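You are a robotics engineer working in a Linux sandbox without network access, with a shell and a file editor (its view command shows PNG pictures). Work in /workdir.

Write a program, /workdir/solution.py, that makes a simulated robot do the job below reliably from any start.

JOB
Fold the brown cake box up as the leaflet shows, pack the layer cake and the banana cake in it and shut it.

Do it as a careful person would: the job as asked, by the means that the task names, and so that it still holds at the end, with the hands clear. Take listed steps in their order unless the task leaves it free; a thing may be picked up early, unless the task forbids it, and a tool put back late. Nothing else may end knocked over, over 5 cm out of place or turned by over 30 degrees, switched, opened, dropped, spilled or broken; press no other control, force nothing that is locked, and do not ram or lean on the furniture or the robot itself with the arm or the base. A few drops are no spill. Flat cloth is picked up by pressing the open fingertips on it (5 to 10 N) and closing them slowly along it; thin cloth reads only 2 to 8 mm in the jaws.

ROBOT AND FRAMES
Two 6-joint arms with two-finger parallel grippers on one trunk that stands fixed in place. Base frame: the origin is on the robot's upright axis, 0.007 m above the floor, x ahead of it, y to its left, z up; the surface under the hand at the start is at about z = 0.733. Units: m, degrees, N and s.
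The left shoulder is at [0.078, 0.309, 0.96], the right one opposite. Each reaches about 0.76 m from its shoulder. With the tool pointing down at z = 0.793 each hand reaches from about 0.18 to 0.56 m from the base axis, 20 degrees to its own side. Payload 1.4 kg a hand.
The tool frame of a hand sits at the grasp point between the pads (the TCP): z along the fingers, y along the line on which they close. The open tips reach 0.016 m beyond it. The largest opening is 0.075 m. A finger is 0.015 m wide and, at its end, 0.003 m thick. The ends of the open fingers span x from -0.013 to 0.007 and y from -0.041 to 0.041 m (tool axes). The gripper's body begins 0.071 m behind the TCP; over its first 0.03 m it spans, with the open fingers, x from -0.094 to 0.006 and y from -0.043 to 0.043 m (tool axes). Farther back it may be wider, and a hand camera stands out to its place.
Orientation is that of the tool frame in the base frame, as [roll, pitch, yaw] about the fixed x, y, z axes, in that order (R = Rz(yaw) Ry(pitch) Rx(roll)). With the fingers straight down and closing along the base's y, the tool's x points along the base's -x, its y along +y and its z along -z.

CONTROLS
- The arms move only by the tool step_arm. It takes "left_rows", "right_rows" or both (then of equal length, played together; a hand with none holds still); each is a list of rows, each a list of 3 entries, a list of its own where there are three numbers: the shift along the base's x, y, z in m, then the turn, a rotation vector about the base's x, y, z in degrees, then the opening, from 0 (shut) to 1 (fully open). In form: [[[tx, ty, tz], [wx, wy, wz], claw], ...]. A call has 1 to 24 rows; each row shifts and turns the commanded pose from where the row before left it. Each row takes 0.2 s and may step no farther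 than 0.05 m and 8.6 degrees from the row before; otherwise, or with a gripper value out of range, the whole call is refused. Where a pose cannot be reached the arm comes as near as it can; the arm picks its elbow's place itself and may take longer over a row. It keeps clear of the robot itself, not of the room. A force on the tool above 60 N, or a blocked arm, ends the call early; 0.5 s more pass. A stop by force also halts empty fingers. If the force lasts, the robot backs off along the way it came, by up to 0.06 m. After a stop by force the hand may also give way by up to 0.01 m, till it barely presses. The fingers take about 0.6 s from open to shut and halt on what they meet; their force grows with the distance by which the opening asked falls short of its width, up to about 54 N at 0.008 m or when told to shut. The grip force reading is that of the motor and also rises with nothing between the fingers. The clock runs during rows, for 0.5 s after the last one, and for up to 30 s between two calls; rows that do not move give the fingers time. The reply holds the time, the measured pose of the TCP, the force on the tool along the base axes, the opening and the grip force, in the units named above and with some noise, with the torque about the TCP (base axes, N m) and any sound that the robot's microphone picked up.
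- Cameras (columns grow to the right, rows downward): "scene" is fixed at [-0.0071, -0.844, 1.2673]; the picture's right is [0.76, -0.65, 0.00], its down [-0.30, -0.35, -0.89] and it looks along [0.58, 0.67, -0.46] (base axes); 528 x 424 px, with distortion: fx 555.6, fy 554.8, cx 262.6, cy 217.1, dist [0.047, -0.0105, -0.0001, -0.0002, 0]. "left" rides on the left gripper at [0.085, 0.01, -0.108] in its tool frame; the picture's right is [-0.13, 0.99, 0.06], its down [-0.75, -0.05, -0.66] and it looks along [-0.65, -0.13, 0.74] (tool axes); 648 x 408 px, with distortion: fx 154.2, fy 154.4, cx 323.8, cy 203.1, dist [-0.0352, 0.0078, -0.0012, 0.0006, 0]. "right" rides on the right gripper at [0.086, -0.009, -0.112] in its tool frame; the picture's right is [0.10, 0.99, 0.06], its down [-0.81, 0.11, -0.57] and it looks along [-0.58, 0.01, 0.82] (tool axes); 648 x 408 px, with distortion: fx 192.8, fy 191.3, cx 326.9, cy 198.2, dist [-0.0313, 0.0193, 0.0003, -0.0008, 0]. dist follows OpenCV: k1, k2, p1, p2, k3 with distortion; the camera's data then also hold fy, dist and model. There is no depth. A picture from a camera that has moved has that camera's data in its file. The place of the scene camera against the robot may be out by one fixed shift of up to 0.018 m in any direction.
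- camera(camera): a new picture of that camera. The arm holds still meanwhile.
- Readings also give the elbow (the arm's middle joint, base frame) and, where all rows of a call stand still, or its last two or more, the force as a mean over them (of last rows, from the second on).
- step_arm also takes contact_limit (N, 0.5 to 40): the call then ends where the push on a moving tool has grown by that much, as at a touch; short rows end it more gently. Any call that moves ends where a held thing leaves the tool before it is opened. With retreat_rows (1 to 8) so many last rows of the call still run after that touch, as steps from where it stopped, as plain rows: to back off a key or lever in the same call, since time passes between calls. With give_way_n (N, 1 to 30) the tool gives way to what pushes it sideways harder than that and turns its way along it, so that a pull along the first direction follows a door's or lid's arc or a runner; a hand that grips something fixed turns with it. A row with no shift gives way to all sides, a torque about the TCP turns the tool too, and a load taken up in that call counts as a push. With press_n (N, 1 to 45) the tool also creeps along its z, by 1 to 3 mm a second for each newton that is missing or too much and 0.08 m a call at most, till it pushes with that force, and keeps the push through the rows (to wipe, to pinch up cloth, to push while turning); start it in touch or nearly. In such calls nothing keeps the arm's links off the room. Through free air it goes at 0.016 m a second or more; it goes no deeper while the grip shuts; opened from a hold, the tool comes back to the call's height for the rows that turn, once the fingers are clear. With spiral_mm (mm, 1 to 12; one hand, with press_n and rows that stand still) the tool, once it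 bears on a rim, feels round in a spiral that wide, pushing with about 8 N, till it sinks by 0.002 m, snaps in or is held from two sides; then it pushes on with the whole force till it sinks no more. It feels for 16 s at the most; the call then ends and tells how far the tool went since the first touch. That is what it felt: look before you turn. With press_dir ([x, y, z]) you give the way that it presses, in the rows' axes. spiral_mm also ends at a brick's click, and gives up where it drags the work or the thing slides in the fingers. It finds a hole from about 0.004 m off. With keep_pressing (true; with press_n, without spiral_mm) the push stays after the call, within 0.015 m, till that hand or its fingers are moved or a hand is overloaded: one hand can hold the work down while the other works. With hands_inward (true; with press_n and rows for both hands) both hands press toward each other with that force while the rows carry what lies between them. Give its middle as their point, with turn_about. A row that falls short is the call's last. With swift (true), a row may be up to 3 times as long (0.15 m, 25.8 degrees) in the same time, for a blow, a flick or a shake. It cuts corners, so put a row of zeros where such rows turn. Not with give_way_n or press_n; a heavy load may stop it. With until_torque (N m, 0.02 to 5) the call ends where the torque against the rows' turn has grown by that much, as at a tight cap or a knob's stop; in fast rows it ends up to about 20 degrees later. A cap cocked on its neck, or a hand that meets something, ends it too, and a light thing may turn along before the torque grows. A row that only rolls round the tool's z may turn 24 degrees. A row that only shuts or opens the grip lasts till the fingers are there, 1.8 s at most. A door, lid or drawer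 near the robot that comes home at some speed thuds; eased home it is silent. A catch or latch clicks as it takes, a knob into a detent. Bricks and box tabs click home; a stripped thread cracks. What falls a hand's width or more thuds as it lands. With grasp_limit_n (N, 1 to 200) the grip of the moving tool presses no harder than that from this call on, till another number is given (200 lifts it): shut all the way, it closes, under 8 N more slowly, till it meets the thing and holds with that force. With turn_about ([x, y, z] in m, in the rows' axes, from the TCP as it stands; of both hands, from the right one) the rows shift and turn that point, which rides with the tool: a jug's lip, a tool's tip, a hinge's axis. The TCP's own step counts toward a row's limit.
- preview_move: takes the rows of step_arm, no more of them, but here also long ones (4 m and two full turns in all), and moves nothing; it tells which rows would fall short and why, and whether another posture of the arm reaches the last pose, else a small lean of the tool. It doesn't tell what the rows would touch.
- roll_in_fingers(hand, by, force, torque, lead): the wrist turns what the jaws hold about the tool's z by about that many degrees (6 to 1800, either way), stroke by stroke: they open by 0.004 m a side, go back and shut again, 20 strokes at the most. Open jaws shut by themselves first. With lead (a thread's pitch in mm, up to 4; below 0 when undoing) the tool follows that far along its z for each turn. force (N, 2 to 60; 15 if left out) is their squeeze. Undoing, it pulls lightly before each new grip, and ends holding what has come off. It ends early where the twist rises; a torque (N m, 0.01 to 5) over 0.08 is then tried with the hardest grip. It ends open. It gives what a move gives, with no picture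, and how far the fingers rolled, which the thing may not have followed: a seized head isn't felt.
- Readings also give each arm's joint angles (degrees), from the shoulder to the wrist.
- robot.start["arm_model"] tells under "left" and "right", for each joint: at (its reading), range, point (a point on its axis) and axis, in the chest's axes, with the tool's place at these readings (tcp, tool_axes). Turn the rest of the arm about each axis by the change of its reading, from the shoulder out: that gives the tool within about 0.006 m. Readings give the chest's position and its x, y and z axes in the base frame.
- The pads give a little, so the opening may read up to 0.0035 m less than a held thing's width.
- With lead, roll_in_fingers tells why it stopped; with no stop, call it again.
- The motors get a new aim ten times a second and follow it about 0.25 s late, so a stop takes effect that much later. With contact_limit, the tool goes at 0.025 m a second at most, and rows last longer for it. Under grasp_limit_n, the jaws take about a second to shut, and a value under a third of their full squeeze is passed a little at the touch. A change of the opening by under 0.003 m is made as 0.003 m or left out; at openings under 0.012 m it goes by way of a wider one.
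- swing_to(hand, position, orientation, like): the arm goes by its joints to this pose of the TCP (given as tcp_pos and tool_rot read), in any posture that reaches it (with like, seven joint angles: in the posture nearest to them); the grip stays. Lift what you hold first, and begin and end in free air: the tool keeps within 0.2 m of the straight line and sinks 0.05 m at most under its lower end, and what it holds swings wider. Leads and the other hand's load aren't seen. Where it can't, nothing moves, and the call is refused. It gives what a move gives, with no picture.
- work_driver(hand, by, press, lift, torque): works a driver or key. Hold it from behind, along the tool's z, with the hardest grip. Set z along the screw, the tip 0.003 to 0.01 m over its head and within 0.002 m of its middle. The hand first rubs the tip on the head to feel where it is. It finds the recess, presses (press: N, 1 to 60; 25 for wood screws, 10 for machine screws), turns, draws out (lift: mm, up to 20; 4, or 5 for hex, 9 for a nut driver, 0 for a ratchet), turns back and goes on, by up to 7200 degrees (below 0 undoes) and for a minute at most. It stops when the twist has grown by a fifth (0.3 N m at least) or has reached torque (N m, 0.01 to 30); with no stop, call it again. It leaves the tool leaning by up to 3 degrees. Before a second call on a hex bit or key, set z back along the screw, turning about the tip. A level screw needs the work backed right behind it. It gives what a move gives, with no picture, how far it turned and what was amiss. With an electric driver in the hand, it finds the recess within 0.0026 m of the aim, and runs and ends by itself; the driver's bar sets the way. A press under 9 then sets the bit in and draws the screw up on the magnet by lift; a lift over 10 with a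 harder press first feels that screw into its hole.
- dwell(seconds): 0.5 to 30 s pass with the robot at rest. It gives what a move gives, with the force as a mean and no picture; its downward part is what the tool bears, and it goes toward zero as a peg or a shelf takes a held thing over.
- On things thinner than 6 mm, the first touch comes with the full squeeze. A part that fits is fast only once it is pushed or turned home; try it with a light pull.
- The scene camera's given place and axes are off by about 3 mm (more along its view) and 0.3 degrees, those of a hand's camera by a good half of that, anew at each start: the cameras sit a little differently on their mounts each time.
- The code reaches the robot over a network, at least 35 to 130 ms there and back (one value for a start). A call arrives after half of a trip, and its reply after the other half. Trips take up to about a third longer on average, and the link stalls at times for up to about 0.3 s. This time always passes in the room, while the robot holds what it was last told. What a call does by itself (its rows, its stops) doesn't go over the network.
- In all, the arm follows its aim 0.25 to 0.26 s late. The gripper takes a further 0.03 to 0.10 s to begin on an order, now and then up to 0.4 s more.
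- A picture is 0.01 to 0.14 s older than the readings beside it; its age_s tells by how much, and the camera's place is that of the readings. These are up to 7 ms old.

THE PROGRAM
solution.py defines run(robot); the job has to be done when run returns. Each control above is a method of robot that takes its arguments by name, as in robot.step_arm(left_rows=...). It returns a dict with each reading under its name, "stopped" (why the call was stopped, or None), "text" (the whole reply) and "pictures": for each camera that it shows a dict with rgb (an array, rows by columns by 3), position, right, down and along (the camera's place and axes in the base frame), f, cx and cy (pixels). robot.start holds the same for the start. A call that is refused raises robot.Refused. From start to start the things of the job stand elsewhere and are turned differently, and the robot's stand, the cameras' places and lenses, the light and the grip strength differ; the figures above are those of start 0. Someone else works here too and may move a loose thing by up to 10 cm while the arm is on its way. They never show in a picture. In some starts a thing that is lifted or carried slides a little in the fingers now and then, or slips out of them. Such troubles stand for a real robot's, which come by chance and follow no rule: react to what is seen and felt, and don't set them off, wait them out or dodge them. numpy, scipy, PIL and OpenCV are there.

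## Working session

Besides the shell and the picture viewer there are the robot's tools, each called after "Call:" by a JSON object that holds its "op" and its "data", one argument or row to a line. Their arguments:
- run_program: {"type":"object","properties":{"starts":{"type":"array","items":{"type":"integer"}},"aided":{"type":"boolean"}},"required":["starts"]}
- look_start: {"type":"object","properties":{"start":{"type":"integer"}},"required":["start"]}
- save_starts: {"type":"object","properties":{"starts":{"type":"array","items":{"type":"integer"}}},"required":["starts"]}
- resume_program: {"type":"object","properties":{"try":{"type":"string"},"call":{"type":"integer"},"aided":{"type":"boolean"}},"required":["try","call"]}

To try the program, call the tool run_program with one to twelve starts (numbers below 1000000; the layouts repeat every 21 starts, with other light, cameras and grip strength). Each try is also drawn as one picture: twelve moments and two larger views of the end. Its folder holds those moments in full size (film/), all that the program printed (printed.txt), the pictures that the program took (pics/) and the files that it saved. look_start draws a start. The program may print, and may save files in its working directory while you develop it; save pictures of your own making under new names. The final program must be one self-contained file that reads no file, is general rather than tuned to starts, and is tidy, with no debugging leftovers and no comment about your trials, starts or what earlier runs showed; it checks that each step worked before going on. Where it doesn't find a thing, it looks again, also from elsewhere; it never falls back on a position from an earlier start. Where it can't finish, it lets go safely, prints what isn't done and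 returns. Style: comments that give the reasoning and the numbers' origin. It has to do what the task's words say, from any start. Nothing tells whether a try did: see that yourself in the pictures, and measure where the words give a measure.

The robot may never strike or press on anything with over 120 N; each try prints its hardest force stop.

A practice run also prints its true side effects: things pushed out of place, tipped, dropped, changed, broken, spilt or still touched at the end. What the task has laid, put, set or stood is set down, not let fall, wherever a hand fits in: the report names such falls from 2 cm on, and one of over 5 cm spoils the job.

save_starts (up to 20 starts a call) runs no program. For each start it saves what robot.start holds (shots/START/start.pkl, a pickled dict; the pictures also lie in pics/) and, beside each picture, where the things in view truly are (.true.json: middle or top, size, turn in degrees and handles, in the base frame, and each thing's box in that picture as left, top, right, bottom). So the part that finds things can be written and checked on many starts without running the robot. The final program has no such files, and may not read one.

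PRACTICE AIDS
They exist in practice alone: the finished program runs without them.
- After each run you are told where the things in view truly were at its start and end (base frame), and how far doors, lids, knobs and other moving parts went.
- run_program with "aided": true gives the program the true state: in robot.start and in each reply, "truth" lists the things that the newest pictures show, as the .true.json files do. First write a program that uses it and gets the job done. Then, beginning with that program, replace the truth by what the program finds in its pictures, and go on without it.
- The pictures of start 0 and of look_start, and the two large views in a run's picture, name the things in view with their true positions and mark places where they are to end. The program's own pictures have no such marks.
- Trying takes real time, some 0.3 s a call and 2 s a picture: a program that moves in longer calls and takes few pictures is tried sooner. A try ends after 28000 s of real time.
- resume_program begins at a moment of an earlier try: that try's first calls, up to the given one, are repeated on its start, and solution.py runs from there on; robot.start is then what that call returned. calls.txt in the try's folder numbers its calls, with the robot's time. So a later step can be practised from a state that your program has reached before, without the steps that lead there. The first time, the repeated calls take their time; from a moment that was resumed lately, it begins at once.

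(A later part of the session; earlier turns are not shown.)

View /tmp/a.png

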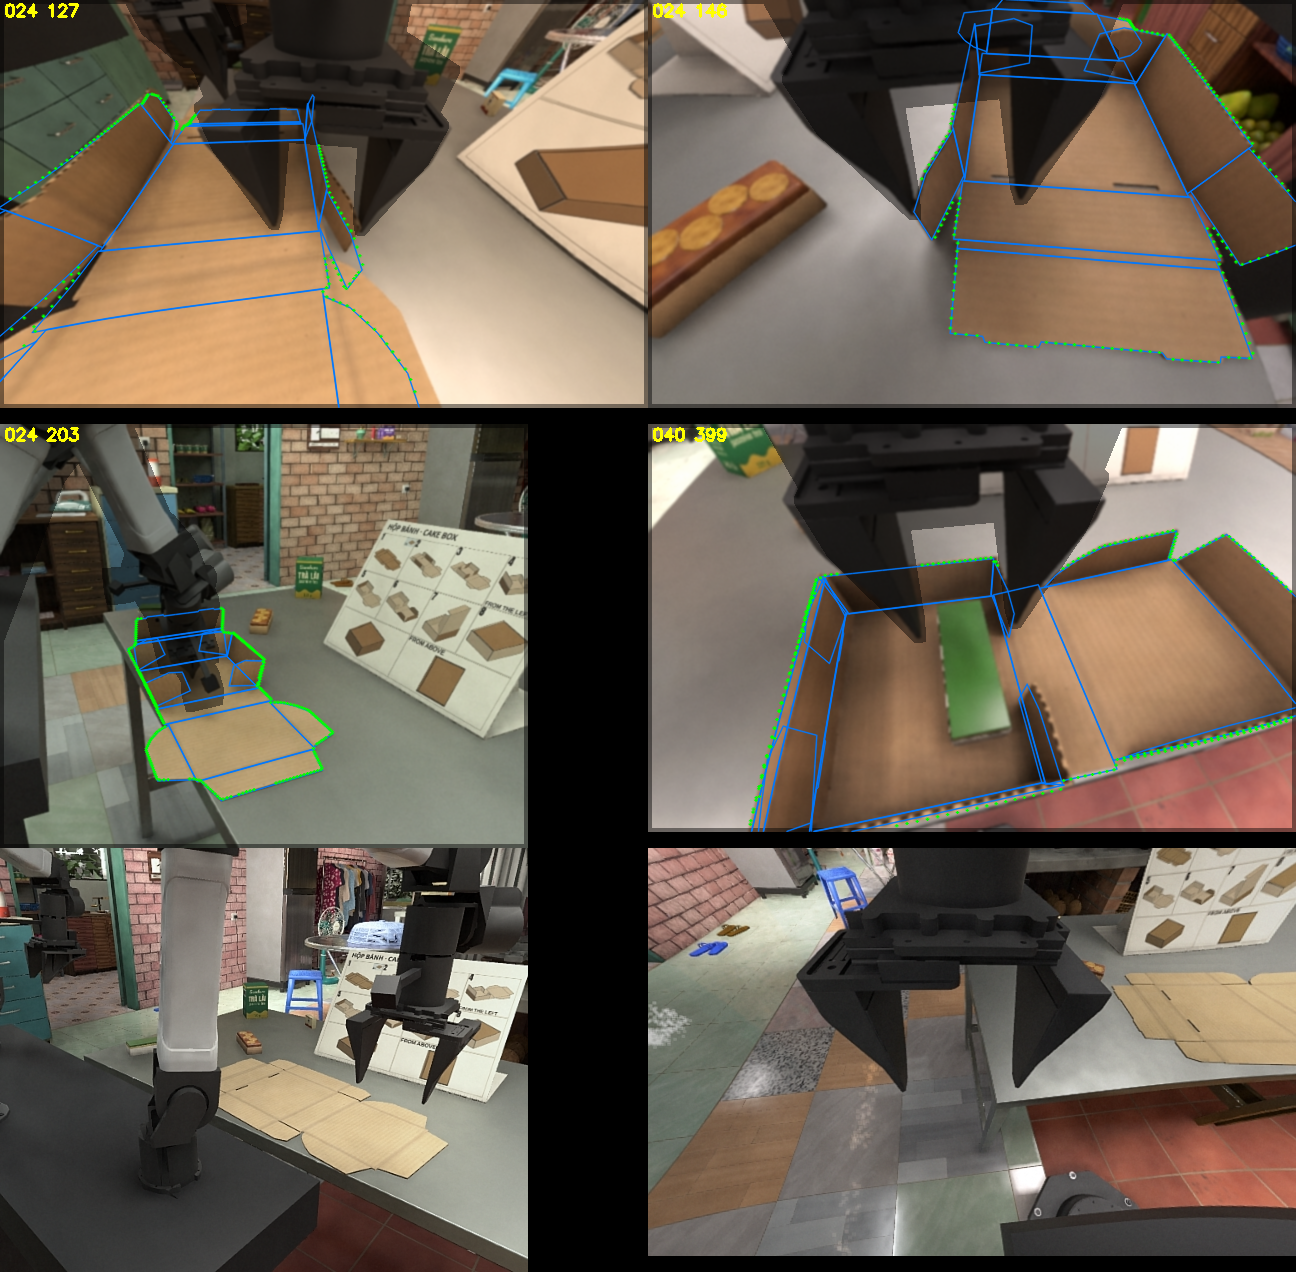

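```bash
cd /workdir; ls; ls src dev; cat src/a_geometry.py src/b_arms.py
```

```text
dev
pics
runs
shots
solution.py
src
start0
dev:
b.sh
cal0.py
cal1.py
ck.py
ck_cakes.py
ckpt.py
cmdtrack.py
common.py
e1.py
e10.py
e11.py
e12.py
e13.py
e14.py
e15.py
e16.py
e17.py
e18.py
e2.py
e3.py
e4.py
e5.py
e6.py
e7.py
e8.py
e9.py
est.py
fr.py
fric.py
harness.py
kin.py
ld.py
lg.py
mock.py
model.py
mont.py
n.sh
old
pic.py
rig.py
t_col.py
t_find.py
t_shape.py
t_track.py
tab.py
top.py
x.py
y.py

src:
a_geometry.py
b_arms.py
c_blank.py
d_vision.py
"""Folds the cake box, packs the layer cake and the banana cake in it and shuts it.

The blank is the measuring rod: fitting its outline to pictures gives the errors of the arms and cameras, and from
then on the box's place and the angle of every crease. Each step is planned from that state and checked against it.

Units are mm, degrees, N and s. The box's frame has its origin in the middle of the base's card, u pointing away from
the robot ("near" to "far"), v from the back wall to the front wall, and z up.
"""
import re

import cv2
import numpy as np
from scipy.spatial.transform import Rotation

EX, EY, EZ = np.eye(3)
NONE = np.zeros(3)


class Failed(Exception):
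    """A step did not work, and the program has no further way of mending it."""


# ---------------------------------------------------------------- geometry

def sind(degrees):
    return np.sin(np.radians(degrees))


def cosd(degrees):
    return np.cos(np.radians(degrees))


def bearing(x, y):
    return np.degrees(np.arctan2(y, x))


def norm(v):
    return np.linalg.norm(v, axis=-1)


def unit(v):
    v = np.asarray(v, float)
    return v / (norm(v)[..., None] + 1e-12)


def rot(axis, degrees):
    return cv2.Rodrigues(unit(axis) * np.radians(degrees))[0]


def turn_between(A, B):
    """The rotation vector that takes pose A's axes to pose B's."""
    return np.degrees(Rotation.from_matrix(B[:3, :3] @ A[:3, :3].T).as_rotvec())


def pose(R, p=NONE):
    T = np.eye(4)
    T[:3, :3], T[:3, 3] = R, p
    return T


def shift(x, y, z):
    return pose(np.eye(3), (x, y, z))


def twist(x):
    """A small move from three shifts and three turns."""
    return pose(cv2.Rodrigues(np.radians(x[3:6]))[0], x[:3])


def lying(x, y, z, yaw):
    return pose(rot(EZ, yaw), (x, y, z))


def inv(T):
    return pose(T[:3, :3].T, -T[:3, :3].T @ T[:3, 3])


def apply(T, points):
    return np.asarray(points, float) @ T[:3, :3].T + T[:3, 3]


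def blend(A, B, t):
    w = turn_between(A, B)
    return pose(rot(w, t * norm(w)) @ A[:3, :3], A[:3, 3] + t * (B[:3, 3] - A[:3, 3]))


def corners(xs, ys, zs):
    return np.array([(x, y, z) for x in xs for y in ys for z in zs], float)


def climb(score, x, steps, finest):
    """Maximises a score by trying each number up and down, halving the steps down to `finest`."""
    x, steps, best = np.array(x, float), np.array(steps, float), score(x)
    for _ in range(40):
        before = best
        for i in np.flatnonzero(steps >= finest):
            for way in (1, -1):
                y = x.copy()
                y[i] += way * steps[i]
                if (value := score(y)) > best:
                    x, best = y, value
                    break
        if best == before:
            steps /= 2
    return x


# ---------------------------------------------------------------- the arms

# Link lengths and joint ranges are those of robot.start["arm_model"], the ranges less 2 degrees.
SIDE = {"left": 1, "right": -1}
SHOULDER_OUT, UPPER, FORE, FORE_UP, WRIST = 20, 264, 245, 60, 74
TOOL = np.array([44, 0, 166.3])
LOW = np.array([-148.0, -88, 14, -88, -88, -118])
HIGH = np.array([148.0, 118, 175, 88, 88, 118])
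TIP = np.array([0, 0, 16.0])  # the fingers' ends in the tool's frame
JAWS = 75.0
DOWN = np.diag([-1.0, 1, -1])


def foot(hand):
    return np.array([60.0, 300 * SIDE[hand], 960])


def read_joints(hand, reply):
    """The six real joints among the seven readings, with the mirroring of the right arm undone."""
    q, s = reply[hand + "_joint angles"], -SIDE[hand]
    return np.array([s * q[0], q[1], q[3], q[4], s * (q[5] - 90), s * q[6]])


def read_pose(hand, reply):
    R = Rotation.from_euler("xyz", reply[hand + "_tool_rot"], degrees=True).as_matrix()
    return pose(R, 1000 * np.array(reply[hand + "_tcp_pos"]))


def chain(hand, q):
    """The tool's pose, and a point and the direction of each joint's axis."""
    R1 = rot(EZ, q[0])
    R2 = R1 @ rot(EY, q[1])
    R3 = R2 @ rot(EY, q[2])
    R4 = R3 @ rot(EY, q[3])
    R5 = R4 @ rot(EX, q[4])
    R6 = R5 @ rot(EZ, q[5])
    p1 = foot(hand)
    p2 = p1 + R1[:, 0] * SHOULDER_OUT
    p3 = p2 + R2[:, 2] * UPPER
    p4 = p3 + R3[:, 2] * FORE - R3[:, 0] * FORE_UP
    p5 = p4 + R4[:, 2] * WRIST
    axes = np.array([EZ, R1[:, 1], R1[:, 1], R1[:, 1], R4[:, 0], R5[:, 2]])
    return pose(R6, p5 + R6 @ TOOL), np.array([p1, p2, p3, p4, p5, p5]), axes


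def solve(hand, T):
    """The joint angles for a tool pose, with the elbow up and the wrist unflipped."""
    R = T[:3, :3]
    w = T[:3, 3] - R @ TOOL - foot(hand)
    q1 = bearing(w[0], w[1])
    M = rot(EZ, -q1) @ R
    pitch = bearing(M[2, 2], M[0, 2]) % 360
    r = np.hypot(w[0], w[1]) - SHOULDER_OUT - WRIST * sind(pitch)
    z = w[2] - WRIST * cosd(pitch)
    fore = np.hypot(FORE, FORE_UP)
    bend = np.degrees(np.arccos(np.clip((r * r + z * z - UPPER ** 2 - fore ** 2) / (2 * UPPER * fore), -1, 1)))
    q2 = bearing(z, r) - bearing(UPPER + fore * cosd(bend), fore * sind(bend))
    q3 = bend + bearing(FORE, FORE_UP)
    return np.array([q1, q2, q3, pitch - q2 - q3, -np.degrees(np.arcsin(np.clip(M[1, 2], -1, 1))), bearing(M[1, 1], M[1, 0])])


def room(q):
    """Degrees left to the nearest joint stop. A nearly straight elbow counts as a stop, as it no longer steers well."""
    return min((q - LOW).min(), (HIGH - q).min(), (q[2] - 25) / 2)


def aim(z, y):
    """Tool axes with the fingers along z, closing as nearly along y as that allows."""
    z = unit(z)
    y = unit(y - np.dot(y, z) * z)
    return np.column_stack([np.cross(y, z), y, z])


def placed(R, point, at=TIP):
    """The tool pose that puts the tool's point `at` on `point`."""
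    return pose(R, point - R @ at)


def fingertip(way, gap, up=0):
    """The inner face of one finger (way +1 or -1 along the tool's y), `up` from its end."""
    return TIP + (0, way * gap / 2, -up)


def hand_shapes(gap):
    """The gripper as convex lumps in the tool's frame: the task's figures, and the taper that the hand's camera shows."""
    finger = np.vstack([corners((-7, 6), (0, 3), [16]), corners([-45], (0, 10), [-28]), corners((-94, 7), (0, 20), (-52, -71))])
    fingers = [(finger + (0, gap / 2, 0)) * (1, way, 1) for way in (1, -1)]
    return fingers + [corners((-94, 8), (-45, 45), (-60, -90)), corners((-75, -13), (-30, 30), (-90, -200))]


CAMERA_LUMP = np.vstack([corners((72, 104), (-24, 24), (-100, -136)), corners([-20], (-6, 6), (-112, -128))])


def arm_shapes(hand, q):
    """The links as convex lumps in the base frame."""
    _, (_, shoulder, elbow, wrist, knuckle, _), axes = chain(hand, q)
    up = -FORE_UP * (rot(EZ, q[0]) @ rot(EY, q[1] + q[2]))[:, 0]
    ball = unit(corners(*[(-1, 0, 1)] * 3))
    links = [(shoulder, elbow, 50), (elbow, elbow + up, 52), (elbow + up, wrist, 38), (wrist, knuckle, 58)]
    return [np.vstack([a + radius * ball, b + radius * ball]) for a, b, radius in links]
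```

```bash
cd /workdir; cat src/c_blank.py src/d_vision.py
```

```text
# ---------------------------------------------------------------- the blank

CARD = 3.0
# Where the creases lie on the blank, as measured on pictures of it.
HALF_U, HALF_V, WALL = 91.4, 81.5, 53.0
EAR_V, TOP_V, INNER_V, FLAP_V, WING_U = 78.3, 134.5, 141.3, -287.2, 87.0
LID_V = -TOP_V


def build_blank():
    """Each panel as (parent, a point of its crease, the crease's axis, outline), lying flat. Folding up is positive."""
    def both(*half):
        return [*half] + [(-u, v) for u, v in reversed(half)]
    panels = {
        "base": (None, (0, 0), EX, both((HALF_U, -HALF_V), (HALF_U, HALF_V))),
        "front": ("base", (0, HALF_V), EX, both((92.7, HALF_V), (92.7, TOP_V))),
        "top": ("front", (0, TOP_V), EX, both((89.3, TOP_V), (89.3, INNER_V))),
        "inner": ("top", (0, INNER_V), EX, both((89, INNER_V), (86.3, 193.2), (67.5, 193.2), (66, 196), (35.5, 196), (34, 193.2))),
        "back": ("base", (0, -HALF_V), -EX, both((92.7, LID_V), (92.7, -HALF_V))),
        "lid": ("back", (0, LID_V), -EX, both((WING_U, FLAP_V), (WING_U, LID_V))),
        "flap": ("lid", (0, FLAP_V), -EX, both((71, -333), (83, FLAP_V))),
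    }
    side = [(HALF_U, -EAR_V), (144.8, -EAR_V), (144.8, EAR_V), (HALF_U, EAR_V)]
    ear = [(95, EAR_V), (142.5, EAR_V), (142.5, 119), (133.3, 139.3), (95, 139.3)]
    wing = [(WING_U, -283), (132.2, -264.5), (132.2, -191.5), (120.5, -168.5), (105.5, -150.5), (WING_U, -139.7)]
    for s, end in ((-1, "near "), (1, "far ")):
        panels[end + "side"] = ("base", (s * HALF_U, 0), -s * EY, [(s * u, v) for u, v in side][::s])
        panels[end + "front ear"] = (end + "side", (0, EAR_V), EX, [(s * u, v) for u, v in ear][::s])
        panels[end + "back ear"] = (end + "side", (0, -EAR_V), -EX, [(s * u, -v) for u, v in ear][::-s])
        panels[end + "wing"] = ("lid", (s * WING_U, 0), -s * EY, [(s * u, v) for u, v in wing][::s])
    return {name: (parent, np.array([*at, 0]), axis, np.array([(u, v, 0) for u, v in outline]))
            for name, (parent, at, axis, outline) in panels.items()}


def edge_marks(outline, spacing=5):
    """Points along an anticlockwise outline, and the outward direction at each."""
    points, outward = [], []
    for a, b in zip(outline, np.roll(outline, -1, 0)):
        n = int(norm(b - a) / spacing)
        points += [a + (b - a) * (i + 0.5) / n for i in range(n)]
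        outward += [np.cross(unit(b - a), EZ)] * n
    return np.array(points), np.array(outward)


def finer(outline, spacing=30):
    """The outline with enough corners added to follow a wide lens's distortion."""
    return np.vstack([np.linspace(a, b, 1 + int(norm(b - a) / spacing), endpoint=False)
                      for a, b in zip(outline, np.roll(outline, -1, 0))])


PANELS = build_blank()
CREASES = list(PANELS)[1:]
MARKS = {name: edge_marks(panel[3]) for name, panel in PANELS.items()}
RIMS = {name: finer(panel[3]) for name, panel in PANELS.items()}


def panel_frames(angles):
    """For each panel, the move from its flat place to its folded one, in the box's frame."""
    frames = {"base": np.eye(4)}
    for name in CREASES:
        parent, at, axis, _ = PANELS[name]
        R = rot(axis, angles.get(name, 0.0))
        frames[name] = frames[parent] @ pose(R, at - R @ at)
    return frames


def outside(name, u, v, gap=0, **angles):
    """Where the blank's point (u, v) of a panel gets to when folded, taken `gap` off the box's outer face."""
    return apply(panel_frames(angles)[name], (u, v, -CARD / 2 - gap))


# ---------------------------------------------------------------- seeing the box

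# Colours are log(red/green) and log(blue/green), counted from the grey table's, which takes out light and colour cast.
BROWN = np.array([0.14, -0.20])
# How far across the model's outline each round of a fit looks (px). An uncalibrated hand is off by up to 25 px.
NARROW, WIDE = (8, 6, 4, 3, 3), (25, 25, 16, 10, 6, 4, 3, 3)
# A picture's own slack in degrees a joint: small for the camera that the work goes by, larger for those that only help.
STEADY, LOOSE = 0.15, 0.4


def sample(image, px):
    px = px.astype(np.float32)
    return cv2.remap(image, px[..., 0], px[..., 1], cv2.INTER_LINEAR, borderMode=cv2.BORDER_REPLICATE)


def grow(mask, pixels):
    return cv2.dilate(mask, np.ones((2 * pixels + 1,) * 2, np.uint8))


def likeness(hue, colour):
    """0 to 1: whether a hue lies in the colour's direction from grey, and at least half as far. Shade deepens it."""
    along = hue @ colour / (colour @ colour)
    across = hue @ (colour[1], -colour[0]) / (colour @ colour)
    return (np.clip(0.5 + (along - 0.55) / 0.3, 0, 1) / (1 + (across / (0.2 + 0.3 * np.abs(along))) ** 6)).astype(np.float32)


class View:
    """One picture, with its lens and the robot's readings at that moment."""

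    def __init__(self, name, picture, reply):
        self.name, self.lens, self.reply = name, picture, reply
        self.q = {hand: read_joints(hand, reply) for hand in SIDE}
        U, _, V = np.linalg.svd(np.column_stack([picture["right"], picture["down"], picture["along"]]))
        self.read = pose(U @ V, 1000 * np.array(picture["position"]))
        self.rgb = cv2.GaussianBlur(np.asarray(picture["rgb"], np.float32), (0, 0), 0.7)
        self.shape = self.rgb.shape[:2]
        self.hue = np.log((self.rgb[..., [0, 2]] + 8) / (self.rgb[..., [1]] + 8))
        self.slack = np.zeros(6)
        self.clear = self.card = self.votes = None

    def project(self, P):
        """Pixels of points in the camera's frame."""
        lens = self.lens
        z = np.maximum(P[..., 2], 2.0)
        x, y = P[..., 0] / z, P[..., 1] / z
        k1, k2, p1, p2, k3 = lens.get("dist", np.zeros(5))
        # The lens's polynomial holds only as far out as the picture's corners.
        r2 = np.minimum(x * x + y * y, 1.2 * (lens["cx"] ** 2 + lens["cy"] ** 2) / lens["f"] ** 2)
        g = 1 + r2 * (k1 + r2 * (k2 + r2 * k3)) + 2 * np.clip(p1 * y + p2 * x, -0.01, 0.01)
        return np.stack([lens["cx"] + lens["f"] * (x * g + p2 * r2), lens["cy"] + lens.get("fy", lens["f"]) * (y * g + p1 * r2)], -1)

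    def shows(self, P):
        """Which points in the camera's frame are in the picture and not behind the robot."""
        return (norm(P[..., :2]) < 2.3 * (P[..., 2] - 10)) & (sample(self.clear, np.atleast_3d(self.project(P).T).T) > 0.99).reshape(P.shape[:-1])

    def paint(self, outlines, scale=1.0, convex=False):
        """The mask that these outlines, in the camera's frame, cover."""
        mask = np.zeros([int(n * scale) for n in self.shape], np.uint8)
        px = np.int32(16 * ((self.project(np.vstack(outlines)) + 0.5) * scale - 0.5))
        for part in np.split(px, np.cumsum([len(outline) for outline in outlines])[:-1]):
            if len(part) > 2:
                cv2.fillPoly(mask, [cv2.convexHull(part) if convex else part], 1, shift=4)
        return mask

    def balance(self, region):
        """Counts hues from the table's, taken as the greyer half of a region that is mostly table."""
        hue = self.hue[(region > 0) & (self.clear > 0)]
        if len(hue) > 50:
            warmth = hue[:, 0] - hue[:, 1]
            self.hue = self.hue - np.median(hue[warmth <= np.percentile(warmth, 60)], 0)

    def mark_card(self, region):
        """Marks the card, learning its shade in this picture from the brown pixels of a region."""
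        hue = self.hue[(region > 0) & (self.clear > 0)]
        hue = hue[likeness(hue, 0.7 * BROWN) > 0.5]
        shade = np.median(hue, 0) if len(hue) > 200 else BROWN
        self.card = likeness(self.hue, shade * min(1, 0.27 / norm(shade)))
        self.votes = cv2.resize((2 * self.card - 1) * self.clear, (self.shape[1] // 2, self.shape[0] // 2), interpolation=cv2.INTER_AREA)


class Belief:
    """A Kalman filter over the errors of the arms and cameras, the box's place and the angles of its creases.

    Each arm has six joint offsets, a move of its foot, a move of its camera and four sags that go with the posture.
    Each picture may besides be off by a little slack of its own, for what that model leaves out.
    """
    ARM = {"left": slice(0, 22), "right": slice(22, 44)}
    SCENE, PLACE, FOLDS = slice(44, 50), slice(50, 54), slice(54, 54 + len(CREASES))

    def __init__(self):
        # The task's figures: joints of 2 to 6 degrees in all, camera mounts of 2 to 3 mm, a scene shift of up to 18 mm.
        arm = [2, 2, 2, 2.5, 2.5, 2.5] + [5, 5, 5, 1, 1, 1] + [2, 2, 3.5, 0.2, 0.2, 0.2] + [0.5, 0.5, 0.7, 0.4]
        sigma = arm * 2 + [10, 10, 10, 0.3, 0.3, 0.3] + [20, 20, 12, 3] + [0.01] * len(CREASES)
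        self.x, self.cov = np.zeros(len(sigma)), np.diag(np.square(sigma))

    @property
    def place(self):
        """The box's x, y, z and yaw."""
        return self.x[self.PLACE]

    @property
    def box(self):
        return lying(*self.place)

    @property
    def folds(self):
        return dict(zip(CREASES, self.x[self.FOLDS]))

    def doubt(self, i, sigma):
        self.cov[i], self.cov[:, i] = 0, 0
        self.cov[i, i] = sigma ** 2

    def expect(self, crease, angle, sigma):
        """Tells the filter what a crease should now measure; an angle of None leaves it as it was."""
        i = self.FOLDS.start + CREASES.index(crease)
        self.x[i] = self.x[i] if angle is None else angle
        self.doubt(i, sigma)

    def jostle(self, sigma):
        """Tells the filter that the box may have slid by about so much."""
        for i, s in enumerate((sigma, sigma, 0.7, sigma / 3), self.PLACE.start):
            self.doubt(i, s)

    def freeze(self):
        """Ends the calibration, so that no later misfit can spoil it."""
        for i in range(self.PLACE.start):
            self.doubt(i, 1e-3)

    def correction(self, hand, q, x=None, slack=0.0):
        """The move from where the hand is read to where it is."""
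        e = (self.x if x is None else x)[self.ARM[hand]]
        lean = sind([q[1], q[1] + q[2], q[1] + q[2] + q[3], q[4]])
        at = shift(*foot(hand))
        bent = chain(hand, q + e[:6] + np.r_[0, e[18:] * lean, 0] + slack)[0]
        return at @ twist(e[6:12]) @ inv(at) @ bent @ inv(chain(hand, q)[0])

    def camera(self, view, x=None, slack=None):
        x = self.x if x is None else x
        slack = view.slack if slack is None else slack
        if view.name == "scene":
            return view.read @ twist(x[self.SCENE] + slack * [8, 8, 8, 0.3, 0.3, 0.3])
        return self.correction(view.name, view.q[view.name], x, slack) @ view.read @ twist(x[self.ARM[view.name]][12:18])

    def camera_slopes(self, view):
        """How points in the camera's frame shift and turn with each state and with the picture's slack."""
        n = len(self.x)
        part = self.ARM.get(view.name, self.SCENE)
        C, slopes = self.camera(view), np.zeros((6, n + 6))
        for i in [*range(part.start, part.stop), *range(n, n + 6)]:
            y = np.r_[self.x, view.slack]
            y[i] += 0.01
            D = inv(self.camera(view, y[:n], y[n:])) @ C
            slopes[:, i] = np.r_[D[:3, 3], D[2, 1], D[0, 2], D[1, 0]] / 0.01
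        return slopes

    def frames(self, x):
        B = lying(*x[self.PLACE])
        return {name: B @ F for name, F in panel_frames(dict(zip(CREASES, x[self.FOLDS]))).items()}

    @staticmethod
    def silhouette(view, T, frames, scale=1.0):
        return view.paint([apply(T @ frames[name], RIMS[name]) for name in PANELS], scale)

    def mask_robot(self, view):
        T, lumps = inv(self.camera(view)), []
        for hand in SIDE:
            to_camera = T @ self.correction(hand, view.q[hand])
            shapes = hand_shapes(1000 * view.reply[hand + "_grip_width"]) + [CAMERA_LUMP] * (hand != view.name)
            lumps += [apply(to_camera @ read_pose(hand, view.reply), shape) for shape in shapes]
            if hand != view.name:
                lumps += [apply(to_camera, shape) for shape in arm_shapes(hand, view.q[hand])]
        hidden = view.paint([lump[lump[:, 2] > 25] for lump in lumps], convex=True)
        hidden[[0, -1]], hidden[:, [0, -1]] = 1, 1
        view.clear = np.float32(1 - grow(hidden, 3))

    def prepare(self, view):
        view.slack = np.zeros(6)
        self.mask_robot(view)
        box = self.silhouette(view, inv(self.camera(view)), self.frames(self.x))
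        view.balance(grow(box, 40) - grow(box, 8))
        view.mark_card(box)
        return view

    def search(self, views):
        """A rough fit: moves whatever is doubtful about the box until its silhouette covers the most card."""
        cameras = [inv(self.camera(view)) for view in views]
        sigma = np.sqrt(np.diag(self.cov))

        def score(x):
            frames = self.frames(x)
            votes = sum((view.votes * self.silhouette(view, T, frames, 0.5)).sum() for view, T in zip(views, cameras))
            return votes - 8 * (((x - self.x) / sigma) ** 2).sum()

        x, steps = self.x.copy(), np.where(sigma > 2.5, sigma, 0)
        steps[:self.PLACE.start], steps[self.PLACE.start + 2] = 0, 0
        for i in range(self.FOLDS.start, self.FOLDS.stop):
            if sigma[i] >= 15:
                x[i] = max(range(0, 121, 6), key=lambda angle: score(np.r_[x[:i], angle, x[i + 1:]]))
                steps[i] = 12
        return climb(score, x, steps, 0.8)

    def outline(self, view, T, frames):
        """The model's edge points that border on the background: panel, place, pixel and outward normal of each."""
        eye, parts = inv(T)[:3, 3], []
        for k, (name, F) in enumerate(frames.items()):
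            P, out = apply(F, MARKS[name][0]), MARKS[name][1] @ F[:3, :3].T
            # A cut edge is bright enough to count as card only where it faces up; else the visible face's end shows.
            lit = (((eye - P) * out).sum(1) > 0) & (out[:, 2] > 0.3)
            face = np.sign((eye - P) @ F[:3, 2]) * np.where(lit, -1, 1)
            parts.append((np.full(len(P), k), P + np.outer(face * CARD / 2, F[:3, 2]), out, np.cross(F[:3, 2], out)))
        panel, P, out, along = (np.concatenate(part) for part in zip(*parts))
        px = view.project(apply(T, P))
        normal = unit(view.project(apply(T, P + along)) - px) @ [[0, -1], [1, 0]]
        spread = (normal * (view.project(apply(T, P + out)) - px)).sum(1)
        normal *= np.sign(spread)[:, None]
        beyond = px[:, None] + np.array([1.5, 3, 6])[:, None] * normal[:, None]
        keep = view.shows(apply(T, P)) & ~sample(self.silhouette(view, T, frames), beyond).any(1) & (np.abs(spread) > 0.08)
        return panel[keep], P[keep], px[keep], normal[keep]

    def edges(self, view, slopes, x, reach):
        """Looks across the model's outline for the card's edge. Gives the misses (px), their slopes and the number sought."""
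        C, frames = self.camera(view, x), self.frames(x)
        panel, P, px, normal = self.outline(view, inv(C), frames)
        if len(P) == 0:
            return np.zeros(0), np.zeros((0, len(x) + 6)), 0
        offsets = np.arange(-reach - 3, reach + 3.1, 0.5)
        lines = px[:, None] + offsets[:, None] * normal[:, None]
        card, colour = sample(view.card, lines), sample(view.rgb, lines)
        step = card[:, 1:-11] * (1 - card[:, 11:-1]) * sample(view.clear, lines)[:, 6:-6]
        contrast = norm(colour[:, 5:-7] - colour[:, 7:-5])
        i = np.arange(len(P))
        j = np.clip((step * contrast ** (0.3 if reach > 6 else 1)).argmax(1), 1, step.shape[1] - 2)
        a, b, c = contrast[i, j - 1], contrast[i, j], contrast[i, j + 1]
        miss = offsets[6 + j] + 0.5 * np.clip(0.5 * (a - c) / np.minimum(a - 2 * b + c, -1e-3), -1, 1)

        seen = apply(inv(C), P)
        G = np.stack([((view.project(seen + 0.01 * e) - px) * normal).sum(1) / 0.01 for e in np.eye(3)], 1)
        J = np.hstack([G, np.cross(seen, G)]) @ slopes
        G = G @ C[:3, :3].T
        J[:, self.PLACE] = np.c_[G, np.radians(np.cross(P - x[self.PLACE][:3], G)[:, 2])]
        for k, name in enumerate(frames):
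            while name != "base":
                parent, at, axis, _ = PANELS[name]
                lever = np.cross(frames[name][:3, :3] @ axis, P[panel == k] - apply(frames[name], at))
                J[panel == k, self.FOLDS.start + CREASES.index(name)] = np.radians((lever * G[panel == k]).sum(1))
                name = parent
        found = step[i, j] > 0.3
        return miss[found], J[found], len(P)

    def update(self, views, slacks, reaches=NARROW):
        """Fits the state to the pictures and keeps it if it fits. Gives the share of the outline that was found in place."""
        n, x = len(self.x), self.search(views)
        slopes = [self.camera_slopes(view) for view in views]
        prior = np.diag(np.r_[np.zeros(n), np.repeat(slacks, 6) ** -2.0])
        prior[:n, :n] = np.linalg.inv(self.cov)
        y = np.r_[x - self.x, np.zeros(6 * len(views))]
        for reach in reaches:
            misses, rows, sought = zip(*[self.edges(view, slope, x, reach) for view, slope in zip(views, slopes)])
            J = np.vstack([np.c_[row[:, :n], np.kron(own, row[:, n:])] for row, own in zip(rows, np.eye(len(views)))])
            r = np.concatenate(misses) + J @ y
            for turn in range(6):  # wrong edges are weighed down step by step
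                weight = (1 + ((r - J @ y) / max(0.8, reach / (1.5 + turn))) ** 2) ** -2 / max(1.0, reach / 4) ** 2
                information = J.T @ (J * weight[:, None]) + prior
                y = np.linalg.solve(information, J.T @ (weight * r))
            x = self.x + y[:n]
            for view, slack in zip(views, y[n:].reshape(-1, 6)):
                view.slack = slack
        share = (np.abs(r - J @ y) < 1.5).sum() / max(sum(sought), 60)
        if share > 0.5:
            self.x, self.cov = x, np.linalg.inv(information)[:n, :n]
        return share


# The part of the table that the arms can reach, as a grid for views from above. The task gives the height, to 1 cm.
CELL, TABLE_Z = 5, 737.0
GRID = np.mgrid[100:850:CELL, -750:650:CELL, 0:1][..., 0].transpose(1, 2, 0).astype(float)
TABLE_MIDDLE = finer(corners((380, 680), (-450, 300), [TABLE_Z])[[0, 1, 3, 2]])


def from_above(belief, view, image, z):
    """An image of the view laid onto the grid at height z, and where the view sees the grid."""
    P = apply(inv(belief.camera(view)), GRID + z * EZ)
    return sample(image, view.project(P)), view.shows(P)


def slide(votes, outlines, ring, allowed):
    """Slides and turns a flat shape over a map of votes. Gives the best distinct places as (score, x, y, yaw)."""
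    half, found = int(max(norm(outline).max() for outline in outlines) / CELL) + ring + 1, []
    for yaw in range(-180, 180, 4):
        stencil = np.zeros((2 * half + 1,) * 2, np.uint8)
        for outline in outlines:
            cv2.fillPoly(stencil, [np.int32(16 * ((outline @ rot(EZ, yaw).T)[:, 1::-1] / CELL + half))], 1, shift=4)
        kernel = np.float32(2.0 * stencil - grow(stencil, ring)) / stencil.sum()
        match = np.where(allowed, cv2.filter2D(np.float32(votes), -1, kernel, borderType=cv2.BORDER_CONSTANT), -np.inf)
        found.append((match.max(), *GRID[np.unravel_index(match.argmax(), match.shape)][:2], yaw))
    best = []
    for place in sorted(found, reverse=True):
        if all(np.abs(np.subtract(place, other)[1:] / (30, 30, 10)).max() > 1 for other in best):
            best.append(place)
    return best[:4]


def find_blank(views):
    """A first belief, from pictures of the flat blank; None if no two cameras agree on it."""
    votes, belief = 0, Belief()
    for view in views:
        belief.mask_robot(view)
        region = view.paint([apply(inv(belief.camera(view)), TABLE_MIDDLE)])
        view.balance(region)
        view.mark_card(region)
        card, seen = from_above(belief, view, view.card, TABLE_Z)
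        votes = votes + (2 * card - 1) * seen * (2 if view.name == "scene" else 1)
    best, most = None, 1.4
    for _, x, y, yaw in slide(votes, list(RIMS.values()), 5, (np.abs(GRID[..., :2] - (480, -50)) < (170, 420)).all(-1)):
        belief = Belief()
        belief.place[:] = x, y, TABLE_Z, yaw
        shares = [belief.update([belief.prepare(view)], [STEADY], WIDE) for view in views]
        if sum(shares) > most:
            best, most = belief, sum(shares)
    return best
```

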